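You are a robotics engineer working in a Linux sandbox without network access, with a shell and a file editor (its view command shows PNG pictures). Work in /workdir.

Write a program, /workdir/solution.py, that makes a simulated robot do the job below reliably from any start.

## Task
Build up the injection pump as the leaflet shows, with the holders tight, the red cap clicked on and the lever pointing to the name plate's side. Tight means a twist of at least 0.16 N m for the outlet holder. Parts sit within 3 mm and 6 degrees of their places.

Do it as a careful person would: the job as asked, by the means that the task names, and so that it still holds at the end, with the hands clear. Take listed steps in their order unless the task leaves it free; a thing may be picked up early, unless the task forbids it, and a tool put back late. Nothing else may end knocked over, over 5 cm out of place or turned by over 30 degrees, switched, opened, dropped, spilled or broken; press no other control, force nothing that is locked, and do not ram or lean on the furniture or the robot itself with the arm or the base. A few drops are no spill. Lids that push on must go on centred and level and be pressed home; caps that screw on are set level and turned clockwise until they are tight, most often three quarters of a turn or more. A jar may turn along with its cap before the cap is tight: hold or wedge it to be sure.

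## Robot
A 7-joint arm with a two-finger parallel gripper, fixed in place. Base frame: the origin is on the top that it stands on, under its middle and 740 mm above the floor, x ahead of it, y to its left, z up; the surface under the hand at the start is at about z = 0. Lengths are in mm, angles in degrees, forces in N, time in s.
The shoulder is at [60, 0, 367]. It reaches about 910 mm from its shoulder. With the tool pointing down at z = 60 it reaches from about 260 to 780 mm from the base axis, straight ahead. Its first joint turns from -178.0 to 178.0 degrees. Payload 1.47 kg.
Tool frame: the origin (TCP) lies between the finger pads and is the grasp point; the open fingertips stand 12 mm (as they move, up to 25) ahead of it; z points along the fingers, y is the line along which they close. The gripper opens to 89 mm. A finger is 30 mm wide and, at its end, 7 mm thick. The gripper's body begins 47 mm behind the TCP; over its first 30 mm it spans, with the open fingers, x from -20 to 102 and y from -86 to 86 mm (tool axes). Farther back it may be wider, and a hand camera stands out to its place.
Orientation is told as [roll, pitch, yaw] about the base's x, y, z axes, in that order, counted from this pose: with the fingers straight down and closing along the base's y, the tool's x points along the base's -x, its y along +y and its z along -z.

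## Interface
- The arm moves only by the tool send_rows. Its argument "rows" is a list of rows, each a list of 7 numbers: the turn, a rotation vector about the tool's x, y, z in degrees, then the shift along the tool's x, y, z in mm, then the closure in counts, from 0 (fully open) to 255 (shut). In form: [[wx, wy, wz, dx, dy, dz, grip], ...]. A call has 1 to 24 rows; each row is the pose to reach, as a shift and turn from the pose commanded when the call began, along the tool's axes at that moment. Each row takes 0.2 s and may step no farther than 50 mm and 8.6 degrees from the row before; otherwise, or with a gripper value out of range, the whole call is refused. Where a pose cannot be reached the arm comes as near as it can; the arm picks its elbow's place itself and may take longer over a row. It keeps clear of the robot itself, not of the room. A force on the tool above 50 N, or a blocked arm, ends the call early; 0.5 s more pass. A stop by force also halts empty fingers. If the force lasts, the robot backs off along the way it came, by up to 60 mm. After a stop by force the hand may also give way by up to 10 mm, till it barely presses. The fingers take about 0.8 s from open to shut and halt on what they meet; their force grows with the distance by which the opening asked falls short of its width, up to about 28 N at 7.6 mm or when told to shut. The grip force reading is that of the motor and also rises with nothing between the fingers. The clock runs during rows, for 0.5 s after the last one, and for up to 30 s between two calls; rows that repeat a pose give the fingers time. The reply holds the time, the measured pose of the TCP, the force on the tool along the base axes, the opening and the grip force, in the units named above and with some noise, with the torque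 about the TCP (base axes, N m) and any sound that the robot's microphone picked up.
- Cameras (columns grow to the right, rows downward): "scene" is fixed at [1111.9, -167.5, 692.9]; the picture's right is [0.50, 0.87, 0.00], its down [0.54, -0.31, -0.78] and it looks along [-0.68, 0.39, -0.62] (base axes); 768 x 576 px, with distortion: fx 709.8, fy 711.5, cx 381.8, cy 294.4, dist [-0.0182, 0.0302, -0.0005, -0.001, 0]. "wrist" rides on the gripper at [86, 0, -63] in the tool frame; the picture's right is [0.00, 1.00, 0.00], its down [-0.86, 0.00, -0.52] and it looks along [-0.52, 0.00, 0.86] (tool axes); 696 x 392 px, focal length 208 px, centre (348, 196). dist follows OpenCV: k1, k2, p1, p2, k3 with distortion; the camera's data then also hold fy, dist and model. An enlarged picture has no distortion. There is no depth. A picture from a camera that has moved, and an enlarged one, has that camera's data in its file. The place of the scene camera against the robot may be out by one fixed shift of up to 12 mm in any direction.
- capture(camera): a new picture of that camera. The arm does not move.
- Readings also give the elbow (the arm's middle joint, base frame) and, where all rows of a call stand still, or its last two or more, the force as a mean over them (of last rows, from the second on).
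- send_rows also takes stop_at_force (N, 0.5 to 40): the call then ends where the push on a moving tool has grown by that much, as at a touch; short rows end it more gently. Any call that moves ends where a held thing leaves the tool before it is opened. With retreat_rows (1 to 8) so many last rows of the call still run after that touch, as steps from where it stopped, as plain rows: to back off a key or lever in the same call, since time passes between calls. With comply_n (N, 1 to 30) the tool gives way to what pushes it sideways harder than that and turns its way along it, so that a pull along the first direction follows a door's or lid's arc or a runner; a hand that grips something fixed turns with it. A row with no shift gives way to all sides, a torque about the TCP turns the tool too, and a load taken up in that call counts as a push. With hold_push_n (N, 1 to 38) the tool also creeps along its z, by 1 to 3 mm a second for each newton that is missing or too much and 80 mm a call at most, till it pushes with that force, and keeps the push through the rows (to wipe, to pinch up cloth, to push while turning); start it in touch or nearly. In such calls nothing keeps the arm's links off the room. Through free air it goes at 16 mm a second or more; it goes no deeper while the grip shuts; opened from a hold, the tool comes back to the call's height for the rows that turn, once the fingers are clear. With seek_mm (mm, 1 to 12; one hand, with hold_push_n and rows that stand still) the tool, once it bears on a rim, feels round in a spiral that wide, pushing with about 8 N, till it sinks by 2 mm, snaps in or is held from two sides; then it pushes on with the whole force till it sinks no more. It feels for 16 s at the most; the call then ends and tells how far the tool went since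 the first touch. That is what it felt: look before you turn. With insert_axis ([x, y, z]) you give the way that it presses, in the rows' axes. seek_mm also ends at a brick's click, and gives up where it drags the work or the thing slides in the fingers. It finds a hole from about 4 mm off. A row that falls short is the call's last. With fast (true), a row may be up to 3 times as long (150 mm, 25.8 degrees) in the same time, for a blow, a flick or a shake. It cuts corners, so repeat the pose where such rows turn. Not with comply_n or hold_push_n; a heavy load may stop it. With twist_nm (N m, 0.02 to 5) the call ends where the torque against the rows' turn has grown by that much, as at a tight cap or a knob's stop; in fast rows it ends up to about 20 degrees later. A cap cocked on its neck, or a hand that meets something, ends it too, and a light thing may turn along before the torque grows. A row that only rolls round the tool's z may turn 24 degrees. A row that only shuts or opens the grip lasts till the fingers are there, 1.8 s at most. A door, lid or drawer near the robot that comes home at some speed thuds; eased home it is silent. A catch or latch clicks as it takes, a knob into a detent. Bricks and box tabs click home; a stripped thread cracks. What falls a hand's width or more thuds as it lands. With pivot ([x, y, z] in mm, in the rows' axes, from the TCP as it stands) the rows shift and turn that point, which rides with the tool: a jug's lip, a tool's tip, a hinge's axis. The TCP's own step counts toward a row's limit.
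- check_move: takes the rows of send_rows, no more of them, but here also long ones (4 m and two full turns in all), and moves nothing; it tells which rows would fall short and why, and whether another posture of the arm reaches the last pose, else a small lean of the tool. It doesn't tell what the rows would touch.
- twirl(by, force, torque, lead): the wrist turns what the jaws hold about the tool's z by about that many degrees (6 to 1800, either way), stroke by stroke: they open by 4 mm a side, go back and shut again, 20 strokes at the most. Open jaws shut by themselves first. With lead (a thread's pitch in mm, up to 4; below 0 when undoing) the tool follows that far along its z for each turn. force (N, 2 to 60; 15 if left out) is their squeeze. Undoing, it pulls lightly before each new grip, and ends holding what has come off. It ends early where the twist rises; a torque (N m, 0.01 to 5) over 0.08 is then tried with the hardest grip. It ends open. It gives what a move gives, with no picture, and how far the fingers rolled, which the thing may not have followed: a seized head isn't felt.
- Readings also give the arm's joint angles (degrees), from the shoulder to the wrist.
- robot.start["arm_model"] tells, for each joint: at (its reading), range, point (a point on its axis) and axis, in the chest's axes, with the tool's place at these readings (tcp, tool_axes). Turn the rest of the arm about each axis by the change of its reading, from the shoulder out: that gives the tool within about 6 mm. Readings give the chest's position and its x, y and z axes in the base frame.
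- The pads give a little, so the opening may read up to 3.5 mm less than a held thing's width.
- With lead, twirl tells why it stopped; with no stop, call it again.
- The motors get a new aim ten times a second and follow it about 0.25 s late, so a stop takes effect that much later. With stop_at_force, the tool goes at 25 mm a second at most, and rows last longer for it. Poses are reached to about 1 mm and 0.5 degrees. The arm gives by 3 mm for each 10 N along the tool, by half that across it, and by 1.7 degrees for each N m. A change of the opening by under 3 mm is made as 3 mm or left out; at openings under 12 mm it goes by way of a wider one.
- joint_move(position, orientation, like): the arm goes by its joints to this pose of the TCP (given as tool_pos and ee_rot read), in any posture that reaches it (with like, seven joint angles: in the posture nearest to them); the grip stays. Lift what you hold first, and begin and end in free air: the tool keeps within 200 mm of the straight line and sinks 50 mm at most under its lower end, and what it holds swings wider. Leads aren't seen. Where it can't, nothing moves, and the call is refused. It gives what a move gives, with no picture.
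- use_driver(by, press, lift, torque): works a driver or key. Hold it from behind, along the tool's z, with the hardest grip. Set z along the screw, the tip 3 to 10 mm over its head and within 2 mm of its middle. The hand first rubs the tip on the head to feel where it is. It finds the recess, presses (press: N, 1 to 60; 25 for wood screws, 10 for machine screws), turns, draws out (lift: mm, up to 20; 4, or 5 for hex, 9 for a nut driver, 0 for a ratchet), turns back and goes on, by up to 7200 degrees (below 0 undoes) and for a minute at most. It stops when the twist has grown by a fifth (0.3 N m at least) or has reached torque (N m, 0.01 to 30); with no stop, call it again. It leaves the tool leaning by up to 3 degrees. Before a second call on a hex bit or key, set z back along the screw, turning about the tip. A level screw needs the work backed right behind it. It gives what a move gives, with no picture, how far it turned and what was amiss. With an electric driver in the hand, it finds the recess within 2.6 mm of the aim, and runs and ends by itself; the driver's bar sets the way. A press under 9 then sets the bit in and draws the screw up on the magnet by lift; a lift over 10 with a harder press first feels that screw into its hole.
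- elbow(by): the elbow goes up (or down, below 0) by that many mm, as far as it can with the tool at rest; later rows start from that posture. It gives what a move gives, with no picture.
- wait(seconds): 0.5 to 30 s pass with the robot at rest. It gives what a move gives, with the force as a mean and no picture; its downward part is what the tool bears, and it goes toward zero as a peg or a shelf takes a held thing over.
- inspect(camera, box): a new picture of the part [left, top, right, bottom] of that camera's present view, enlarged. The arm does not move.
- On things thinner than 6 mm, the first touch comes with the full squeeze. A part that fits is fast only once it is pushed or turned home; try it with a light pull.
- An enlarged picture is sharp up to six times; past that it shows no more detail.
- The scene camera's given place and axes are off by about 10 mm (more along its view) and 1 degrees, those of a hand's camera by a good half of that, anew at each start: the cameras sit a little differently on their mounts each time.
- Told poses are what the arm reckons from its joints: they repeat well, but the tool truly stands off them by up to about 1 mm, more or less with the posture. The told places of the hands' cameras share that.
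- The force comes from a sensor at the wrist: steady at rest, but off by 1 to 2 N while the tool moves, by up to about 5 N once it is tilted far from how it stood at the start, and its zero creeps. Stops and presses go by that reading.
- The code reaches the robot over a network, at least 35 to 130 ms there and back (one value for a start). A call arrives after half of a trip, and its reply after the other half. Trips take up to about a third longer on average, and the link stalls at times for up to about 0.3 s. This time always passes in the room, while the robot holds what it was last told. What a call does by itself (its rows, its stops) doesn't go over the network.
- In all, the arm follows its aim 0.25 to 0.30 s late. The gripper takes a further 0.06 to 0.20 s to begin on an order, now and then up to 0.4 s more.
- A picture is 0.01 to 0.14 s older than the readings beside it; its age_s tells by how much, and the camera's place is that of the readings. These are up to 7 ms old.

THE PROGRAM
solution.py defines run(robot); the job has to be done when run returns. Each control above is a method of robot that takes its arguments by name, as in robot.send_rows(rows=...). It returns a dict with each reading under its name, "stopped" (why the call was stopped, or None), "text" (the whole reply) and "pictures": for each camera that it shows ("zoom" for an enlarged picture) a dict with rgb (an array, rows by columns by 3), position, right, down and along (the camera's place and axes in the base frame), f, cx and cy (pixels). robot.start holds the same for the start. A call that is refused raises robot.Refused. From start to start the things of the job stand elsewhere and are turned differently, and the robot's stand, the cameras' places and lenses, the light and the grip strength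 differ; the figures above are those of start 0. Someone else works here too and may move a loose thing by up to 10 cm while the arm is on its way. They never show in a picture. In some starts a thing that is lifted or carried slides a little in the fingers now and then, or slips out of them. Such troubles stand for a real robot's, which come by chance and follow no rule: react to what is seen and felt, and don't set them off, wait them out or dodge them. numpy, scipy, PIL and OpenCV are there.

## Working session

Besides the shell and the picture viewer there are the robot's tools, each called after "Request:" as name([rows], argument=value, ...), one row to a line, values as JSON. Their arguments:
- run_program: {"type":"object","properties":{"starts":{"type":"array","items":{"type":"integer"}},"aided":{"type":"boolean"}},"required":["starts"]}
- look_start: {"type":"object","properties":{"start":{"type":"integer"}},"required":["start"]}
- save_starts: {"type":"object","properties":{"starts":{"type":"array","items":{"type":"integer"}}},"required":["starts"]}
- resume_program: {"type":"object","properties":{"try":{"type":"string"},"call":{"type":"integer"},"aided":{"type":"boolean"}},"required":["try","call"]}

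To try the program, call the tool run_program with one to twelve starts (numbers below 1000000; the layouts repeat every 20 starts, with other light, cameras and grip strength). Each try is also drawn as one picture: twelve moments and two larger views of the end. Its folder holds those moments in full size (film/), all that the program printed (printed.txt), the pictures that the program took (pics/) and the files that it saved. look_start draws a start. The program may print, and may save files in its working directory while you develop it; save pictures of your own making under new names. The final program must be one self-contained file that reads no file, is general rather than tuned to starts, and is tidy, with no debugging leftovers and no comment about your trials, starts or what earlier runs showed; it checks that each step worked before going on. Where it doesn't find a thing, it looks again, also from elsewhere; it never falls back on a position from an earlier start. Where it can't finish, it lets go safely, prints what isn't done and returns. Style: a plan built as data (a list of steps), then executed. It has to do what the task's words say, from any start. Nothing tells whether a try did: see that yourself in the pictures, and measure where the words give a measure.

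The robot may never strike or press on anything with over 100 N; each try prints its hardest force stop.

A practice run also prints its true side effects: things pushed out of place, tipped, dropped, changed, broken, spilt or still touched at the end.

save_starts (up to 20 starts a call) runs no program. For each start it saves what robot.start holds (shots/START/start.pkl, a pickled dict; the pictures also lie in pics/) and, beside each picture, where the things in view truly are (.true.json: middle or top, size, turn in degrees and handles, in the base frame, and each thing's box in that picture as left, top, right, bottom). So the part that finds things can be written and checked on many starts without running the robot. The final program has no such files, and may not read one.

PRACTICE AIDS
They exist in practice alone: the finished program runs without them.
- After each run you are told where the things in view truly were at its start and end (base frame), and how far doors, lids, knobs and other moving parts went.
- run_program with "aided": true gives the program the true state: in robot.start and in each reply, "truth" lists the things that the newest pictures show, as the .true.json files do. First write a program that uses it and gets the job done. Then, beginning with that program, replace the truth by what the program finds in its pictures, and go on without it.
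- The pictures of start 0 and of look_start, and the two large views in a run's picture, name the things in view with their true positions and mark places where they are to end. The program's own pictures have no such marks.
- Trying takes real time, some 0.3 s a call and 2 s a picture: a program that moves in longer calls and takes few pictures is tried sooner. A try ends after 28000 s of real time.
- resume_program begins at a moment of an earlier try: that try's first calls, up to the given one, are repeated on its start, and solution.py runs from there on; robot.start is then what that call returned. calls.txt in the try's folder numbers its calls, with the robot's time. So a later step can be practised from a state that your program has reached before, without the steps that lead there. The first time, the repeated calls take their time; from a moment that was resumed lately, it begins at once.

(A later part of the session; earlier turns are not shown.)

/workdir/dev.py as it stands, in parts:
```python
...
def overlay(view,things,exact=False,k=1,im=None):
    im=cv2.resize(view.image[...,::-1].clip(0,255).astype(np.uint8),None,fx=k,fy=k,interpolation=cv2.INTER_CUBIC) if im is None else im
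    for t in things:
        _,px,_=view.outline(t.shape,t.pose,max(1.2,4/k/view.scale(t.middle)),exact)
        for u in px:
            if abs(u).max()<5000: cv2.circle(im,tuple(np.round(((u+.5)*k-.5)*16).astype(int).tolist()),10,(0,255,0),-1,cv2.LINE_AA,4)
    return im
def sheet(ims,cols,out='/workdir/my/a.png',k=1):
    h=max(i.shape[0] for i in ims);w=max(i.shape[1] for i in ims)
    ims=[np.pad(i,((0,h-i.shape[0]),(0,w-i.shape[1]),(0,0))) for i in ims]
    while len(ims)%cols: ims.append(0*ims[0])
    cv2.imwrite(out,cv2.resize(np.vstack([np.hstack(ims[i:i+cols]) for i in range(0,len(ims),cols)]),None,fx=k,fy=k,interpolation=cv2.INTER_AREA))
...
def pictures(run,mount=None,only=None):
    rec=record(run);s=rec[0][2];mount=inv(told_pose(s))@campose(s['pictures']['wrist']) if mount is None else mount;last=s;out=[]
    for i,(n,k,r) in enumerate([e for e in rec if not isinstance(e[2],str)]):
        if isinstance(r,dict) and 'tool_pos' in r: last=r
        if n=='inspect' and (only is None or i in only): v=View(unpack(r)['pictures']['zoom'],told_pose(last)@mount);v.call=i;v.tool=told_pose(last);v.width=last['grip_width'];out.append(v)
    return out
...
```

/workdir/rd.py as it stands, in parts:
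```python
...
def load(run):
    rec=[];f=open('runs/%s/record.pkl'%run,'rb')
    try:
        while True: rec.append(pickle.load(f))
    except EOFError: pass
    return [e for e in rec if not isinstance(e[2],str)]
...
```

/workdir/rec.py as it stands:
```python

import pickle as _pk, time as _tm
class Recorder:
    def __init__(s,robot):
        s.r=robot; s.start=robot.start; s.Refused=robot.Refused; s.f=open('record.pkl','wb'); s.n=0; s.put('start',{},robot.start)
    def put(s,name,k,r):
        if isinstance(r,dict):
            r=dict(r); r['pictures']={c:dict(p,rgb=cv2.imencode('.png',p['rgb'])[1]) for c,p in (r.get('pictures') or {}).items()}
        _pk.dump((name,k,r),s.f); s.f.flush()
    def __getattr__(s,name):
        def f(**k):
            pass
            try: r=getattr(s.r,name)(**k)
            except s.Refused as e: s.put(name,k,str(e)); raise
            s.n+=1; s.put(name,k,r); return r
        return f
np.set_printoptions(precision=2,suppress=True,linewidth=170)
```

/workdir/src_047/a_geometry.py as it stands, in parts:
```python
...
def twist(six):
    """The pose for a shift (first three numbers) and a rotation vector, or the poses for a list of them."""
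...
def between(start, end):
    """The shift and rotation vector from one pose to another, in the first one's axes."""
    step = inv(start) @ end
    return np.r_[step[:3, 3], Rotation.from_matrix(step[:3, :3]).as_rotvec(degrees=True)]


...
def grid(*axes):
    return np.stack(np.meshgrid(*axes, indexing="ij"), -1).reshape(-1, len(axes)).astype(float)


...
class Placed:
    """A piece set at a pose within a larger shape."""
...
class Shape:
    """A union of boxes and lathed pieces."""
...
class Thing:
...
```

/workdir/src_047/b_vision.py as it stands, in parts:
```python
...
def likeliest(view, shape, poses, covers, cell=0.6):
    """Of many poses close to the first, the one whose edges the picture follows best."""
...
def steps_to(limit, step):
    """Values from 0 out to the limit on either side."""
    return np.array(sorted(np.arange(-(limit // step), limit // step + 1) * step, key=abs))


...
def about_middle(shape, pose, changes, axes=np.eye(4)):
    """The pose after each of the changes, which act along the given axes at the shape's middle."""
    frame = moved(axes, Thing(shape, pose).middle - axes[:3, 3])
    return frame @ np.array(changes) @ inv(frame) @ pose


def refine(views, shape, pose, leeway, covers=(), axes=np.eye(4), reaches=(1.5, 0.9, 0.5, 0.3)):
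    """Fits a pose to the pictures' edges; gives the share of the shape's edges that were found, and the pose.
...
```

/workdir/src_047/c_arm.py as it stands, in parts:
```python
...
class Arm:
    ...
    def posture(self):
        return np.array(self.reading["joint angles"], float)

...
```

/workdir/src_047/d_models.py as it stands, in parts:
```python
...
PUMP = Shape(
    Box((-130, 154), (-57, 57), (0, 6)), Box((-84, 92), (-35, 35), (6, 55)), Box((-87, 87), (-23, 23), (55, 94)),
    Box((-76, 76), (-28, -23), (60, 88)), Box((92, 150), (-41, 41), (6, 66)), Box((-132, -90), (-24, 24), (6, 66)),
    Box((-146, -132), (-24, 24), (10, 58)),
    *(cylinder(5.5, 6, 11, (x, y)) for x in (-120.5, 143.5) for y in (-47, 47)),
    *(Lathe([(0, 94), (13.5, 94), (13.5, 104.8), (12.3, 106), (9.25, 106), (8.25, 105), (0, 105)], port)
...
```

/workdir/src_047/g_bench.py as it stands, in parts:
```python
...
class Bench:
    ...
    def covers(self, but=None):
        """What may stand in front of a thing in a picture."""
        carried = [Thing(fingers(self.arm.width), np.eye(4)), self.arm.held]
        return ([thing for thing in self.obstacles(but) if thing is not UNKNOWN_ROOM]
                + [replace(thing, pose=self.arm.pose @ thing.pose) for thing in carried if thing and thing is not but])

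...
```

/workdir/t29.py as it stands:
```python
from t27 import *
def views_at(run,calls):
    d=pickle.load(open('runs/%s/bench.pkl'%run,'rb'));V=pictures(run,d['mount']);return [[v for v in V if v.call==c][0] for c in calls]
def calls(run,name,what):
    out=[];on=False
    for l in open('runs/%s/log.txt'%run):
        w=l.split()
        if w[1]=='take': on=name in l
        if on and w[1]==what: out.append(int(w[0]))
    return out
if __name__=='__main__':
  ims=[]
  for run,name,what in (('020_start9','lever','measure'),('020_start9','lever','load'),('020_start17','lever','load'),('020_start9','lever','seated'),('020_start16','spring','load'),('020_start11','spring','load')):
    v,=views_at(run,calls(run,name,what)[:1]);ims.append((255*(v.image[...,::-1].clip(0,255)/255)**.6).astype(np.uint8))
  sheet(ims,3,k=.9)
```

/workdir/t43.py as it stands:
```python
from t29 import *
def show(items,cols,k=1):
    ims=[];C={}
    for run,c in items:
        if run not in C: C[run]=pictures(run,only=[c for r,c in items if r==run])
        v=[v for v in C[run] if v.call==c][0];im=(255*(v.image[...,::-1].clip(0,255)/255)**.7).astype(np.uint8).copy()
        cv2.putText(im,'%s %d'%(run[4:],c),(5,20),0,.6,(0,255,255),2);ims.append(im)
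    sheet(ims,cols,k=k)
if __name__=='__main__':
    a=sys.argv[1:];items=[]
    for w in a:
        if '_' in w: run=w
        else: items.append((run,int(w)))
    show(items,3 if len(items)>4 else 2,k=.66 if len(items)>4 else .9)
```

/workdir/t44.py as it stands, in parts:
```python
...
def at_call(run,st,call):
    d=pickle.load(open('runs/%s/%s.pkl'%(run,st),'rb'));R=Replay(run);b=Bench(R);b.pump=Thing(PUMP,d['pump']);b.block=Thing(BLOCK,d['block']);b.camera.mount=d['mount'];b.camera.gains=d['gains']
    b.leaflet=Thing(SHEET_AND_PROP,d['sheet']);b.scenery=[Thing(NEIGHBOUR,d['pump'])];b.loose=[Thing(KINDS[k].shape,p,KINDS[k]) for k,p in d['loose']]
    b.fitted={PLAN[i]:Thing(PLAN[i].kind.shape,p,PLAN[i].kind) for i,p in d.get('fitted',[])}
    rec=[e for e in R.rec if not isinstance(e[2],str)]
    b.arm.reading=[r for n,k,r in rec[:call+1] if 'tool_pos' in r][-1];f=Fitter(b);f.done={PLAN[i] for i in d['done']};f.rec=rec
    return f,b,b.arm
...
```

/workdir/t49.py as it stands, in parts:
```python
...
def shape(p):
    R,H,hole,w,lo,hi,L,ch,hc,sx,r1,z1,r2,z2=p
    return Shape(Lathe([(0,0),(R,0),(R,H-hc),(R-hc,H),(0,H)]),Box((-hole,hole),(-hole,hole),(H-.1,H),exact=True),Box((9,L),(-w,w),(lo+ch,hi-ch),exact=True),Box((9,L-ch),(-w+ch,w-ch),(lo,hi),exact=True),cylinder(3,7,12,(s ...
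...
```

```bash
cd /workdir; sed -n 175,216p src/b_vision.py; cat > t95.py <<'E'
from t44 import *
run='047_start426'
f,b,a=at_call(run,'state659',659);d=pickle.load(open('runs/%s/state659.pkl'%run,'rb'))
calls=[632,636,648,652,764,768,778,788,798,802,878,882,1079];ims=[]
parts=[Placed(piece,inv(b.pump.pose)@part.pose) for part in b.fitted.values() for piece in part.shape.pieces];S=Shape(*PUMP.pieces,*parts)
for v in pictures(run,d['mount'],only=calls):
    if v.call not in calls: continue
    v.image=(v.image*d['gains']).astype(np.float32);a.reading=[r for n,k,r in f.rec[:v.call+1] if 'tool_pos' in r][-1]
    others=[t for t in b.covers(but=b.pump) if t not in b.fitted.values()]
    s0,p0=refine([v],S,b.pump.pose,(1,1,.7,.05,.05,.1),others)
    t=time.time();g=likeliest(v,S,about_middle(S,b.pump.pose,twist(grid(steps_to(6,.6),steps_to(6,.6),[0],[0],[0],[0]))),others);t=time.time()-t
    s1,p1=refine([v],S,g,(1,1,.7,.05,.05,.1),others)
    print(v.call,'%.2f'%s0,between(b.pump.pose,p0)[:3].round(1),'| %.2f'%s1,between(b.pump.pose,p1)[:3].round(1),'%.2f s'%t,a.posture.round())
    if v.call in (632,764,768,878): ims.append(overlay(v,[Thing(S,b.pump.pose)],k=1))
sheet(ims,2,k=.95)
E
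OMP_NUM_THREADS=1 python t95.py
```

```text
    """The best of some pairs of a score and what it is for."""
    return max(rated, key=lambda pair: pair[0], default=(0, None))


def about_middle(shape, pose, changes, axes=np.eye(4)):
    """The pose after each of the changes, which act along the given axes at the shape's middle."""
    frame = moved(axes, Thing(shape, pose).middle - axes[:3, 3])
    return frame @ np.array(changes) @ inv(frame) @ pose


def refine(views, shape, pose, leeway, covers=(), axes=np.eye(4), reaches=(1.5, 0.9, 0.5, 0.3)):
    """Fits a pose to the pictures' edges; gives the share of the shape's edges that were found, and the pose.

    Leeway tells how far the pose may be off: three shifts and three turns along the given axes.
    """
    prior = np.diag(np.array(leeway, float) ** -2)
    change, fitted, share = np.zeros(6), pose, 0.0
    for reach in reaches:
        nudged = about_middle(shape, pose, [twist(change + 0.01 * nudge) for nudge in np.eye(6)], axes)
        rows = []
        for view in views:
            scale = view.scale(Thing(shape, pose).middle)
            points, pixels, normals = view.outline(shape, fitted, max(1.2, 3 / scale), exact=True)
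            shown = view.sees(carry(fitted, points), covers)
            if shown.any():
                points, pixels, normals = points[shown], pixels[shown], normals[shown]
                offsets, found = view.edges_across(pixels, normals, max(1.5, reach * scale))
                slopes = ((view.project(carry(nudged, points)) - pixels) * normals).sum(-1).T / 0.01
                rows.append(np.c_[np.c_[slopes, offsets] / max(0.4, reach * scale / 3), found])
        if sum(map(len, rows)) < 20:
            return 0.0, pose
        rows = np.vstack(rows)
        slopes, offsets, found, step = rows[:, :6], rows[:, 6], rows[:, 7], np.zeros(6)
        for _ in range(8):
            weighted = slopes.T * found / (1 + (offsets - slopes @ step) ** 2) * min(1, 40 / len(rows))
            step = np.linalg.solve(weighted @ slopes + prior, weighted @ offsets - prior @ change)
        change = change + step
        fitted = about_middle(shape, pose, [twist(change)], axes)[0]
        share = float(np.mean(found * (abs(offsets - slopes @ step) < 2)))
    return share, fitted


632 0.79 [-0.3  0.4 -0.3] | 0.78 [-0.3  0.4 -0.3] 0.12 s [ -8. -24.   5. 165.  45.  39. 137.]
636 0.79 [ 0.1 -0.5  0.6] | 0.79 [ 0.1 -0.5  0.6] 0.13 s [-15. -24.   1. 152.  34.  53. 143.]
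648 0.52 [ 0.  -1.3  0.1] | 0.52 [ 0.1 -1.5  0.2] 0.15 s [-15.  -4.  -4. 137.  27.  42.  96.]
652 0.62 [ 0.4 -1.4  0.3] | 0.62 [ 0.4 -1.4  0.4] 0.15 s [-12.  -1.  -2. 134.  27.  40. 101.]
764 0.24 [-0.  -0.5 -0. ] | 0.80 [-2.4 -0.2  0.8] 0.12 s [ -34.   17.   -6.  144. -126.  -47.  -46.]
768 0.18 [-0.2  0.3 -0.1] | 0.74 [-2.6  0.1  0.6] 0.13 s [ -36.   23.  -12.  131. -135.  -66.   56.]
778 0.15 [ 0.1 -0.2  0.1] | 0.81 [-2.3 -0.8  0.4] 0.13 s [ -25.   23.  -16.  115. -135.  -65.  -28.]
788 0.19 [ 0.1  0.2 -0. ] | 0.66 [-2.6  0.5  0.9] 0.15 s [ -45.    4.  -16.  161. -106.  -48.   55.]
798 0.15 [-0.4  0.3 -0.1] | 0.52 [-3.   0.1  0.6] 0.15 s [ -46.   20.  -15.  146. -103.  -52.   53.]
802 0.66 [-2.4 -0.6  0.7] | 0.67 [-2.5 -0.7  0.8] 0.14 s [ -38.   13.   -6.  135. -112.  -38.  -16.]
878 0.16 [-0.3 -0.5  0.2] | 0.77 [-2.3  0.2  0.8] 0.12 s [ -33.   16.   -6.  144. -126.  -47.  -46.]
882 0.17 [-0.  -0.2 -0.1] | 0.81 [-2.4 -0.4  0.9] 0.13 s [ -25.   18.  -15.  131. -131.  -57.  -36.]
1079 0.62 [ 0.3 -1.4  0.5] | 0.63 [ 0.3 -1.4  0.5] 0.15 s [-10.  -1.  -4. 133.  27.  40. 102.]
```

View /workdir/my/a.png

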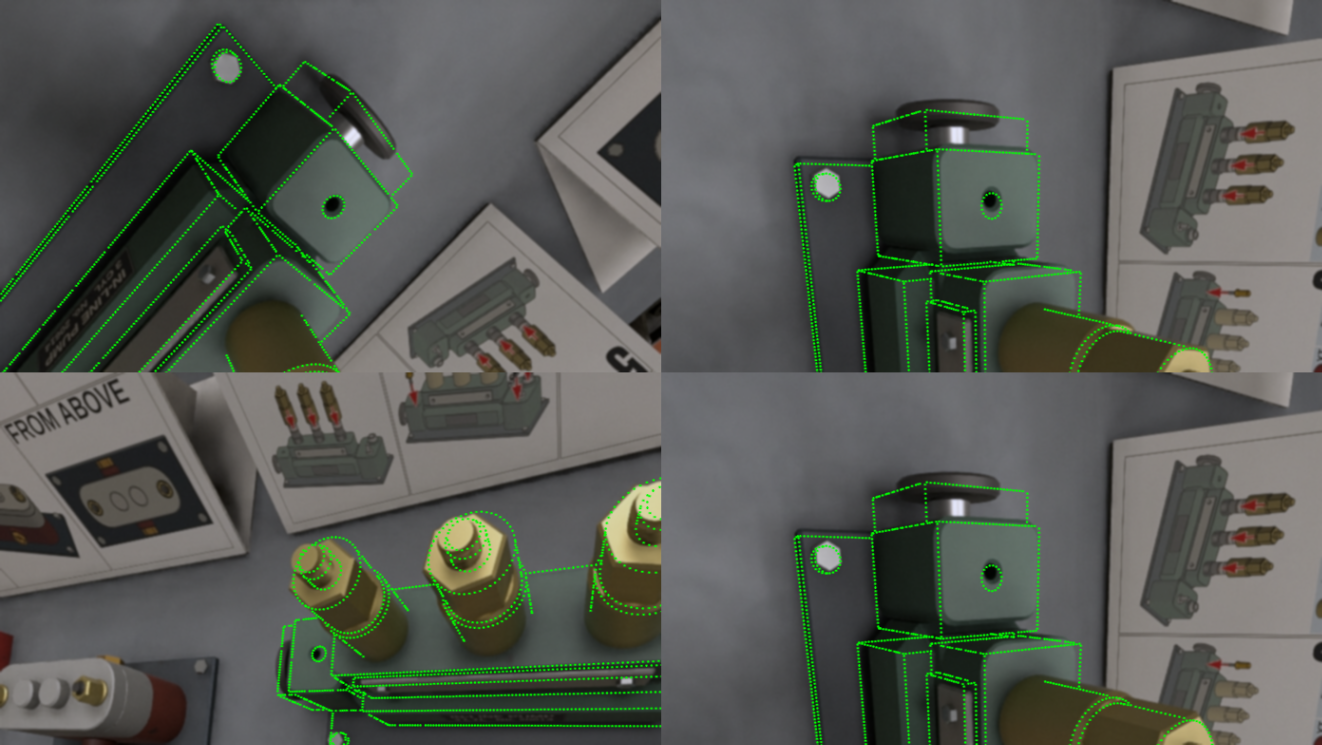

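```bash
cd /workdir; for r in runs/0[2-4]*/log.txt; do grep -H -E "examine dipstick.*-> \('dipstick', '(180|17.|0|1|2)'" $r | head -1; done | cut -c1-130; echo; cat runs/04[1-7]*/log.txt runs/033*/log.txt | grep -E '^ *[0-9]+ pump 0\.[0-9]+ \[' | awk '{print int($3*10)}' | sort | uniq -c; for r in runs/04[157]*/log.txt runs/033*/log.txt; do n=$(grep -c -E '^ *[0-9]+ pump 0\.[0-3][0-9] \[' $r); [ $n -gt 0 ] && echo $r $n; done; cat runs/04[157]*/log.txt runs/033*/log.txt | grep -E ' measure 0' | awk '{print int($3*10)}' | sort | uniq -c; grep -E 'TROUBLE|SLOW|wall' runs/047*/log.txt | grep -v 426 | cut -c9-130
```

```text
runs/047_start426/log.txt: 669 examine dipstick [ 596. -131.    8.] 94 -> ('dipstick', '180', array([22.2, 27.3, 23.8])) 
runs/047_start428/log.txt:  97 examine dipstick [577. 151.  40.] 0 -> ('dipstick', '0', array([ 0.1, -0. , -0. ])) 

      8 0
     20 1
     21 2
    151 3
    325 4
    698 5
    496 6
    295 7
    102 8
      7 9
runs/041_start406/log.txt 8
runs/041_start408/log.txt 3
runs/041_start409/log.txt 3
runs/041_start410/log.txt 2
runs/041_start411/log.txt 1
runs/041_start412/log.txt 4
runs/041_start413/log.txt 5
runs/041_start414/log.txt 2
runs/041_start415/log.txt 4
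runs/041_start416/log.txt 5
runs/041_start417/log.txt 3
runs/045_start407/log.txt 3
runs/045_start410/log.txt 3
runs/045_start418/log.txt 5
runs/045_start419/log.txt 4
runs/045_start420/log.txt 2
runs/045_start421/log.txt 2
runs/045_start422/log.txt 3
runs/045_start423/log.txt 4
runs/045_start424/log.txt 4
runs/045_start425/log.txt 3
runs/047_start426/log.txt 46
runs/047_start427/log.txt 5
runs/047_start428/log.txt 3
runs/047_start429/log.txt 3
runs/047_start430/log.txt 7
runs/047_start431/log.txt 3
runs/047_start432/log.txt 3
runs/047_start434/log.txt 5
runs/047_start435/log.txt 4
runs/047_start436/log.txt 5
runs/047_start439/log.txt 4
runs/033_start300/log.txt 5
runs/033_start302/log.txt 4
runs/033_start305/log.txt 4
runs/033_start308/log.txt 5
runs/033_start310/log.txt 3
runs/033_start312/log.txt 1
runs/033_start313/log.txt 1
runs/033_start315/log.txt 4
runs/033_start316/log.txt 2
runs/033_start317/log.txt 3
runs/033_start318/log.txt 3
runs/033_start319/log.txt 4
      8 0
      8 1
      5 2
      2 3
      5 4
      4 5
     62 6
    175 7
    379 8
    143 9
_start427/log.txt: 163 SLOW plan 49 s
_start427/log.txt: 591 TROUBLE the part is not in the hand
_start427/log.txt: 667 wall 2021 s
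_start428/log.txt: 344 TROUBLE the part cannot be put in place as it is held
_start428/log.txt: 406 TROUBLE the part cannot be put in place as it is held
_start428/log.txt: 701 wall 1996 s
_start429/log.txt: 448 TROUBLE the part did not come up with the hand
_start429/log.txt: 665 SLOW plan 42 s
_start429/log.txt: 828 TROUBLE no dipstick is to be seen
_start429/log.txt: 928 TROUBLE the arm was stopped on its way: the held thing left the tool; the commanded pose is now the
_start429/log.txt:1015 wall 2682 s
_start430/log.txt: 612 SLOW plan 58 s
_start430/log.txt: 691 wall 2072 s
_start431/log.txt: 310 TROUBLE the arm was stopped on its way: the held thing left the tool; the commanded pose is now the
_start431/log.txt: 677 wall 1937 s
_start432/log.txt: 606 TROUBLE no dipstick is to be seen
_start432/log.txt: 760 wall 2070 s
_start433/log.txt: 608 wall 1808 s
_start434/log.txt: 551 SLOW plan 45 s
_start434/log.txt: 628 wall 2029 s
_start435/log.txt: 594 wall 1780 s
_start436/log.txt: 611 wall 1863 s
_start439/log.txt: 675 wall 2169 s
```

```bash
cd /workdir; grep -h -B1 -A1 -E '^ *[0-9]+ pump 0\.[0-3][0-9] \[' runs/047_start430/log.txt runs/047_start434/log.txt | cut -c1-130 | head -48; sed -n '/== outlet holder 1/,/== outlet holder 2/p' runs/047_start428/log.txt | cut -c1-150
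```

```text
 254 load [0.75 0.75] [-0.08  0.28  0.05 -0.14  0.25 -0.01]
 255 pump 0.31 [ 0.32  0.08 -0.37 -0.01  0.   -0.05]
 260 lower  [0.1  0.32 0.4 ] [0.2, 0.8, -0.4]
--
 282 load [0.78 0.78] [ 0.54 -0.48 -0.53 -0.   -0.    0.  ]
 283 pump 0.36 [ 0.37  0.57  0.07 -0.    0.01  0.01]
 288 lower  [-0.41  0.57 -0.39] [0.0, 0.0, 0.4]
--
 307 load [0.79 0.79] [ 0.72 -0.68 -0.48 -0.   -0.   -0.  ]
 308 pump 0.37 [-0.24  0.54  0.57 -0.   -0.    0.01]
 310 lower  [-0.05  0.24 -0.14] [-0.4, 0.2, 0.0]
--
 405 lower  [-0.3   0.14 -0.57] [-0.6, -0.2, -3.0]
 409 pump 0.34 [ 0.32  0.81  0.04 -0.   -0.03 -0.  ]
 410 seated 0.96 [ 0.04  1.97 -1.82  2.41  0.43 -0.01] e 0.60 c 0.78 slant 71
--
 444 load [0.79 0.79] [-0.41  0.29  0.61  0.13 -0.39 -0.03]
 445 pump 0.34 [-0.13  0.26 -0.02 -0.   -0.01  0.01]
 450 lower  [-0.19 -0.32 -0.93] [-3.3, -1.7, -3.1]
 454 pump 0.35 [ 0.19 -0.07 -0.18  0.   -0.    0.01]
 455 seated 0.76 [-0.29 -0.13 -1.62  0.13  0.23  0.  ] e 0.60 c 0.87 slant 18
--
 529 load [0.84 0.84] [-0.07 -0.11  0.34 -0.51  1.54 -0.01]
 533 pump 0.35 [ 0.2  -0.41 -0.08 -0.   -0.    0.  ]
 534 seated 0.90 [ 0.18 -0.64  1.52 -0.07 -0.02  0.  ] e 0.85 c 0.48 slant 31
--
 276 load [0.78 0.78] [-0.42 -0.32  0.02 -0.15  0.31 -0.07]
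 277 pump 0.38 [ 0.45 -0.32  0.21  0.    0.    0.03]
 279 lower  [0.08 0.12 0.09] [0.0, 0.0, -0.4]
--
 295 load [0.8 0.8] [ 1.35 -0.23 -1.14 -0.    0.   -0.  ]
 296 pump 0.36 [-0.39 -0.13 -0.03 -0.   -0.01 -0.02]
 301 lower  [-0.13 -0.15 -0.07] [0.5, 0.7, -0.8]
--
 319 load [0.7 0.7] [ 0.72 -0.25 -0.43 -0.   -0.   -0.  ]
 320 pump 0.36 [ 0.06 -0.47  0.49 -0.    0.   -0.02]
 322 lower  [-0.41 -0.31  0.14] [0.4, 0.3, -0.5]
--
 371 lower  [0.51 0.21 0.13] [2.4, 0.7, -3.2]
 375 pump 0.34 [-0.19  0.26  0.29  0.   -0.    0.03]
 376 seated 0.92 [ 0.87  0.82 -0.99  0.56 -0.59  0.  ] e 0.55 c 0.79 slant 69
--
 454 lower  [-0.04  0.    0.63] [2.2, 2.8, -2.2]
 458 pump 0.35 [-0.23  0.13 -0.15 -0.    0.01  0.01]
 459 seated 0.76 [-0.76  0.8  -1.26  0.75  0.75 -0.  ] e 0.64 c 0.78 slant 65
 329 == outlet holder 1 t=546
 329 take outlet holder [397. 156.  16.] direct cost 6.6 tilt 36/60 w34
 334 measure 0.77 [-0.19  0.27 -0.01  0.09  0.13  0.01]
 339 grip 33.6 33.6 [-0.26 -0.42  0.16 -0.08  0.27 -0.03]
 340 bring 2.1 tilt 60 [ 22. -12.   1. 168.  98.  54.  28.]
 344 load [0.49 0.49] [-1.8   0.26  0.93  0.04 22.82 -0.01]
 344 TROUBLE the part cannot be put in place as it is held
 344 bring 0.6 tilt 7 [ 21.  12.  -2. 148.  -8.  13.  27.]
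 348 load [0.69 0.69] [-0.84 -0.04 -0.23  0.07  1.34 -0.01]
 353 lower  [0.31 0.36 0.06] [0.4, 0.4, -1.5]
 358 examine outlet holder [420. 135.  17.] 90 -> ('outlet holder', '96', array([-1.7,  0.5, -0.5])) 
 361 pump 0.63 [-0.01 -0.23  0.34  0.    0.02  0.02]
 362 seated 0.05 [ 0.06 -0.34  0.12 -0.46  0.   -0.  ] e 0.08 c 0.05 slant 30
 365 pump 0.52 [-0.11  0.37  0.27 -0.01  0.01  0.01]
 366 seated 0.17 [ 0.05  8.5  -9.2  12.24 -0.1  -0.03] e 0.21 c 0.18 slant 27
 367 pump 0.51 [-0.15  0.27  0.33 -0.    0.01  0.02]
 368 seated 0.86 [0.05 0.51 0.15 1.08 0.26 0.  ] e 0.87 c 0.82 slant 30
 371 pump 0.52 [-0.15  0.52 -0.29 -0.01  0.02 -0.02]
 372 seated 0.24 [-0.58  8.27 -8.25 12.08  0.44  0.11] e 0.24 c 0.15 slant 27
 373 pump 0.51 [-0.17  0.54 -0.29 -0.01  0.02 -0.03]
 374 seated 0.88 [ 0.26  0.29  0.56  0.95  0.19 -0.  ] e 0.86 c 0.82 slant 30
 377 pump 0.53 [-0.2   0.46 -0.33 -0.01  0.02 -0.04]
 378 seated 0.23 [ 0.03  8.04 -8.1  11.79  0.15  0.03] e 0.22 c 0.15 slant 27
 379 pump 0.54 [-0.21  0.42 -0.28 -0.01  0.02 -0.04]
 380 seated 0.85 [-0.05  0.5   1.21  1.15  0.18  0.  ] e 0.86 c 0.83 slant 30
 383 pump 0.55 [-0.22  0.44 -0.14 -0.01  0.02 -0.03]
 384 seated 0.19 [ 0.19  0.42 -0.23 -0.75  0.48 -1.17] e 0.04 c 0.42 slant 30
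 387 pump 0.53 [-0.48  0.18 -0.22 -0.    0.01 -0.02]
 388 seated 0.29 [-0.09 -0.01 -0.32 -0.61 -0.16  0.  ] e 0.28 c 0.05 slant 30
 391 == outlet holder 1 t=640
 391 take outlet holder [418. 135.  16.] direct cost 6.5 tilt 36/60 w34
 397 measure 0.79 [-0.06  0.14 -0.02  0.25  0.02  0.03]
 400 grip 33.6 33.6 [-0.4  -0.18  0.18  0.13 -0.08 -0.03]
 401 bring 2.0 tilt 60 [ 23. -12.   0. 167.  98.  53.  28.]
 406 load [0.52 0.52] [-2.17  0.24  0.46  0.14 21.93 -0.03]
 406 TROUBLE the part cannot be put in place as it is held
 406 bring 0.7 tilt 8 [ 21.  12.  -2. 149. -12.  11.  31.]
 410 load [0.68 0.68] [ 0.07  0.01 -0.1   0.09 -0.27 -0.01]
 415 lower  [0.46 0.18 0.73] [0.0, 0.3, -1.8]
 420 examine outlet holder [420. 135.  17.] 90 -> ('outlet holder', '97', array([-0.5, -0.8, -0.6])) 
 423 pump 0.66 [-0.26 -0.38  0.47 -0.    0.    0.01]
 424 seated 0.05 [-0.16 -0.33  0.09 -0.48  0.08 -0.  ] e 0.08 c 0.05 slant 30
 427 pump 0.50 [-0.07  0.1   0.26 -0.01  0.01  0.01]
 428 seated 0.19 [ 0.27  8.6  -8.92 12.27 -0.26 -0.08] e 0.21 c 0.18 slant 27
 429 pump 0.50 [-0.04  0.    0.47 -0.    0.    0.03]
 430 seated 0.87 [-0.03  0.57  0.03  0.99  0.24  0.  ] e 0.87 c 0.82 slant 30
 433 pump 0.52 [-0.14  0.44 -0.36 -0.01  0.01 -0.03]
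 434 seated 0.24 [-0.24  9.29 -8.02 13.01  0.18  0.04] e 0.22 c 0.16 slant 27
 435 pump 0.52 [-0.14  0.45 -0.38 -0.01  0.02 -0.02]
 436 seated 0.90 [ 0.29  0.36  0.43  0.92  0.2  -0.  ] e 0.86 c 0.83 slant 30
 439 pump 0.54 [-0.24  0.34 -0.3  -0.01  0.02 -0.03]
 440 seated 0.25 [ 0.05  7.59 -8.07 11.36  0.2   0.04] e 0.19 c 0.16 slant 27
 441 pump 0.53 [-0.23  0.36 -0.31 -0.01  0.02 -0.04]
 442 seated 0.83 [-0.09  0.57  1.15  1.26  0.21  0.  ] e 0.86 c 0.83 slant 30
 445 pump 0.56 [-0.05  0.44 -0.19 -0.    0.02 -0.03]
 446 seated 0.17 [ 0.18  0.3  -0.21 -1.2   0.46 -1.39] e 0.01 c 0.41 slant 30
 449 pump 0.55 [-0.27  0.24 -0.1   0.    0.01 -0.01]
 450 seated 0.30 [-0.05 -0.12  0.05 -0.55  0.25  0.  ] e 0.28 c 0.04 slant 30
 453 == outlet holder 1 t=732
 453 take outlet holder [420. 134.  16.] direct cost 6.5 tilt 37/60 w34
 459 measure 0.76 [-0.05 -0.45  0.34 -0.03 -0.1  -0.  ]
 462 grip 33.6 33.6 [-1.12  0.61 -0.59  0.02 -0.2  -0.29]
 463 bring 2.1 tilt 60 [ 23. -12.   0. 167.  98.  53.  28.]
 468 load [0.71 0.71] [ 0.52  0.25 -0.86  0.17 -0.53 -0.07]
 469 pump 0.50 [-0.34 -0.15 -0.11 -0.    0.01  0.  ]
 474 lower  [0.07 0.59 0.46] [0.1, 0.0, -1.9]
 478 pump 0.36 [-0.07  0.04 -0.28 -0.    0.    0.01]
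 479 seated 0.38 [ 0.13 -1.67  1.16 -1.88 -0.37  0.  ] e 0.32 c 0.68 slant 62
 482 pump 0.40 [ 0.32  0.34 -0.07 -0.01  0.01 -0.02]
 483 seated 0.84 [-0.62 -0.26 -1.2   0.4   0.03  0.  ] e 0.66 c 0.86 slant 30
 487 pump 0.55 [-0.14 -0.1   0.31 -0.   -0.01  0.02]
 490 twirl None 910.0 6 [-0.04, 0.02, -0.02]
 491 twirl the twist at the wrist rose to the torque asked for 553.0 6 [-0.03, 0.07, -0.01]
 495 pump 0.42 [ 0.12  0.09 -0.04 -0.01  0.01 -0.01]
 496 seated 0.76 [-0.18 -0.22 -6.75 -0.07 -0.01  0.  ] e 0.48 c 0.87 slant 23
 496 == outlet holder 2 t=923
```

```bash
cd /workdir; grep -E 'dipstick|TROUBLE|mark|leaflet|drag' runs/047_start429/log.txt | cut -c1-150; echo; grep -E 'dipstick|TROUBLE|mark|leaflet|drag' runs/047_start432/log.txt | cut -c1-150
```

```text
  44 leaflet 0.97
 117 mark [ 378. -198.   10.] None
 206 mark [ 329. -123.    9.] None
 209 mark [ 377. -202.   10.] None
 212 mark [ 337. -466.   10.] None
 215 mark [ 360. -486.   10.] None
 448 TROUBLE the part did not come up with the hand
 461 leaflet 0.96
 507 examine dipstick [ 383. -181.    8.] 94 -> ('lever', '177', array([ 3.4, -3.6, -1.3])) 
 525 mark [ 382. -154.    9.] None
 611 mark [ 323. -125.    9.] None
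 614 mark [ 337. -465.   10.] None
 617 mark [ 397. -525.   10.] None
 620 mark [ 317. -445.   10.] None
 623 mark [ 391. -149.   10.] None
 828 == dipstick t=1751
 828 TROUBLE no dipstick is to be seen
 861 leaflet 0.95
 904 examine lever [ 390. -157.    9.] 90 -> ('dipstick', '94', array([ -5.5, -23.7,  -0.6])) 
 904 == dipstick t=1858
 904 take dipstick [ 384. -181.    8.] direct cost 7.0 tilt 64/30 w13
 915 examine dipstick [ 359. -257.    8.] 94 -> ('dipstick', '94', array([-0.4,  0.4, -0. ])) 
 915 take dipstick [ 359. -257.    8.] direct cost 6.7 tilt 64/30 w13
 928 TROUBLE the arm was stopped on its way: the held thing left the tool; the commanded pose is now the measured one
 961 examine dipstick [391. -72.   8.] 94 -> ('dipstick', '94', array([0.2, 0.7, 0. ])) 
 961 == dipstick t=1975
 961 take dipstick [391. -71.   8.] direct cost 6.8 tilt 64/30 w13

  44 leaflet 0.94
  87 examine dipstick [695. 398.   8.] 94 -> ('lever', '177', array([ -0.3, -19.8,  -1.4])) 
 173 examine dipstick [697. 398.   8.] 94 -> None 
 179 mark [468. 468.   7.] None
 182 mark [410. 460.  10.] None
 185 mark [367. 459.  10.] None
 606 == dipstick t=1323
 606 TROUBLE no dipstick is to be seen
 640 leaflet 0.94
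 683 examine dipstick [696. 398.   8.] 94 -> ('dipstick', '94', array([-0.2, -0.9, -0. ])) 
 683 == dipstick t=1414
 683 take dipstick [695. 397.   8.] RELAY cost 6.6 tilt 10/93 w64
 709 examine dipstick [470.  85.   8.] 94 -> ('dipstick', '94', array([ 0.6, -2.3, -0.3])) 
 709 take dipstick [471.  83.   8.] direct cost 8.0 tilt 49/45 w13
```

```bash
cd /workdir; python t43.py 047_start429 117 209 507 047_start432 87 173 683; cat t76.py
```

```text
from t44 import *
def test(run,st,cs,P,floor,kinds=KINDS,drop=20):
    f,b,a=at_call(run,st,1);V={v.call:v for v in pictures(run,b.camera.mount,cs)};P=np.array(P,float)
    b.loose=[p for p in b.loose if norm(p.middle-P)>drop]
    for c in cs:
        if c not in V: continue
        a.reading=[r for n,k,r in f.rec[:c+1] if 'tool_pos' in r][-1];v=V[c];v.image*=b.camera.gains.astype(np.float32);LOG.clear();t0=time.time()
        part=b.identify(v,P,floor,kinds);print(run[4:],c,'slant %.0f'%angle(v.eye-P,UP),part and (part.kind.name,part.middle.round(1),'%.0f'%angle(part.pose[:3,2],UP)),['%s %.0f e%.2f w%.1f'%(p.kind.name[-5:],angle(p.pose[:3,2],UP),s.edges,w) for pt,p,s,clear,w in sorted(LOG,key=lambda l:-l[4])[:4]],'%.1f'%(time.time()-t0))
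    return V
if __name__=='__main__':
    V=test('040_start400','state623',(620,623,627,633,636),(632,366,62),46)
    V=test('040_start402','state564',(561,564,568,640,643),(614,340,62),46)
    V=test('040_start402','state228',(214,),(458,188,9),0)
    V=test('040_start400','state417',(351,),(437,91,9),0)
```

View /workdir/my/a.png

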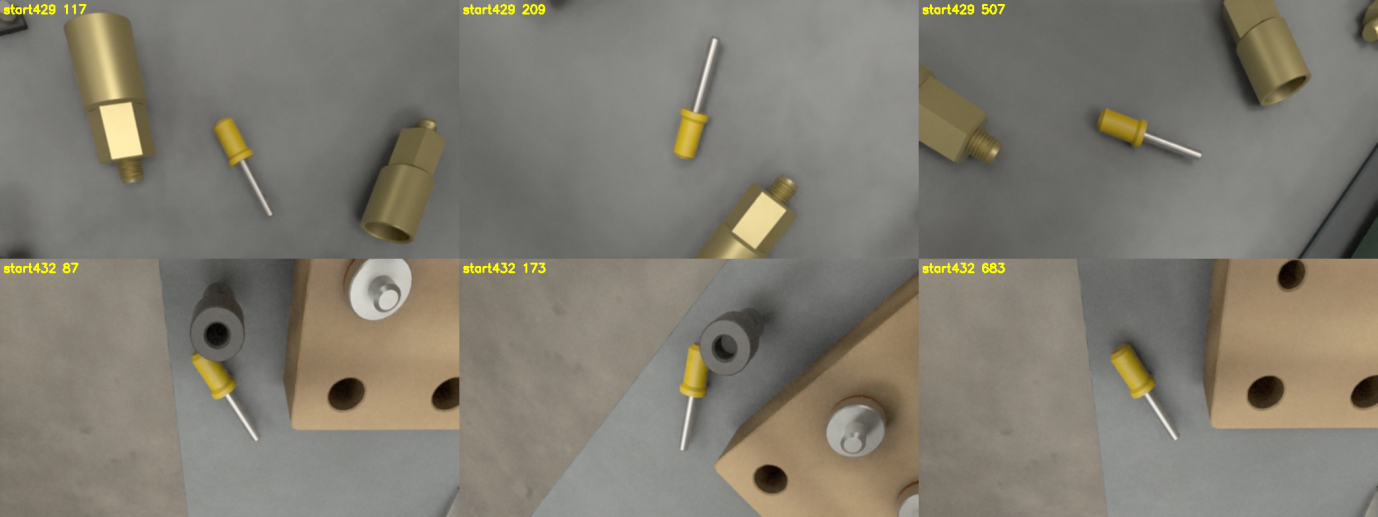

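```bash
cd /workdir && ls && wc -l src/*.py && cat build.sh final.sh && cat ed.py
```

```text
base.py
body.py
body2.py
body3.py
body4.py
body5.py
body6.py
build.sh
dbg.py
dev.py
e1.py
e2.py
ed.py
exp.py
exp2.py
exp_drop.py
exp_head.py
final.sh
meas.py
mkset.py
mock.py
mont.py
my
pics
rd.py
rec.py
res.py
rev.py
runs
shots
solution.py
src
src_040
src_045
src_047
src_ok028
start0
t1.py
t10.py
t11.py
t12.py
t13.py
t14.py
t15.py
t16.py
t17.py
t18.py
t19.py
t2.py
t20.py
t21.py
t22.py
t23.py
t24.py
t25.py
t26.py
t27.py
t28.py
t29.py
t3.py
t30.py
t31.py
t32.py
t33.py
t34.py
t35.py
t36.py
t37.py
t38.py
t39.py
t4.py
t40.py
t41.py
t42.py
t43.py
t44.py
t45.py
t46.py
t47.py
t48.py
t49.py
t5.py
t50.py
t51.py
t52.py
t53.py
t54.py
t55.py
t56.py
t57.py
t58.py
t59.py
t6.py
t60.py
t61.py
t62.py
t63.py
t64.py
t65.py
t66.py
t67.py
t68.py
t69.py
t7.py
t70.py
t71.py
t72.py
t73.py
t74.py
t75.py
t76.py
t77.py
t78.py
t79.py
t8.py
t80.py
t81.py
t82.py
t83.py
t84.py
t85.py
t86.py
t87.py
t88.py
t89.py
t9.py
t90.py
t91.py
t92.py
t93.py
t94.py
t95.py
   257 src/a_geometry.py
   216 src/b_vision.py
   305 src/c_arm.py
   127 src/d_models.py
    99 src/e_camera.py
    20 src/f_plan.py
   370 src/g_bench.py
   233 src/h_grips.py
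   425 src/i_fitter.py
  2052 total
cd /workdir; cat src/[a-y]_*.py dbg.py rec.py ${1:-exp.py} > solution.py; python -c "import solution"
cd /workdir; python - <<'PY'
import glob,re
parts=[''.join(l for l in open(f) if '#DBG' not in l).strip('\n') for f in sorted(glob.glob('src/[a-y]_*.py'))]
open('solution.py','w').write('\n\n\n'.join(parts)+'\n')
PY
python -c "import solution"; wc solution.py; grep -n -E 'note\(|snap\(|LOG' solution.py; awk 'length>125{print FILENAME": "FNR": "length}' solution.py
def sub(f,a,b,n=1):
    s=open('src/'+f).read();assert s.count(a)==n,(f,a,s.count(a));open('src/'+f,'w').write(s.replace(a,b))
def cut(f,a,b,new):
    """replace from the start of a up to the start of b"""
    s=open('src/'+f).read();assert s.count(a)==1,(f,a,s.count(a));i=s.index(a);j=s.index(b,i+1) if b else len(s);open('src/'+f,'w').write(s[:i]+new+s[j:])
```

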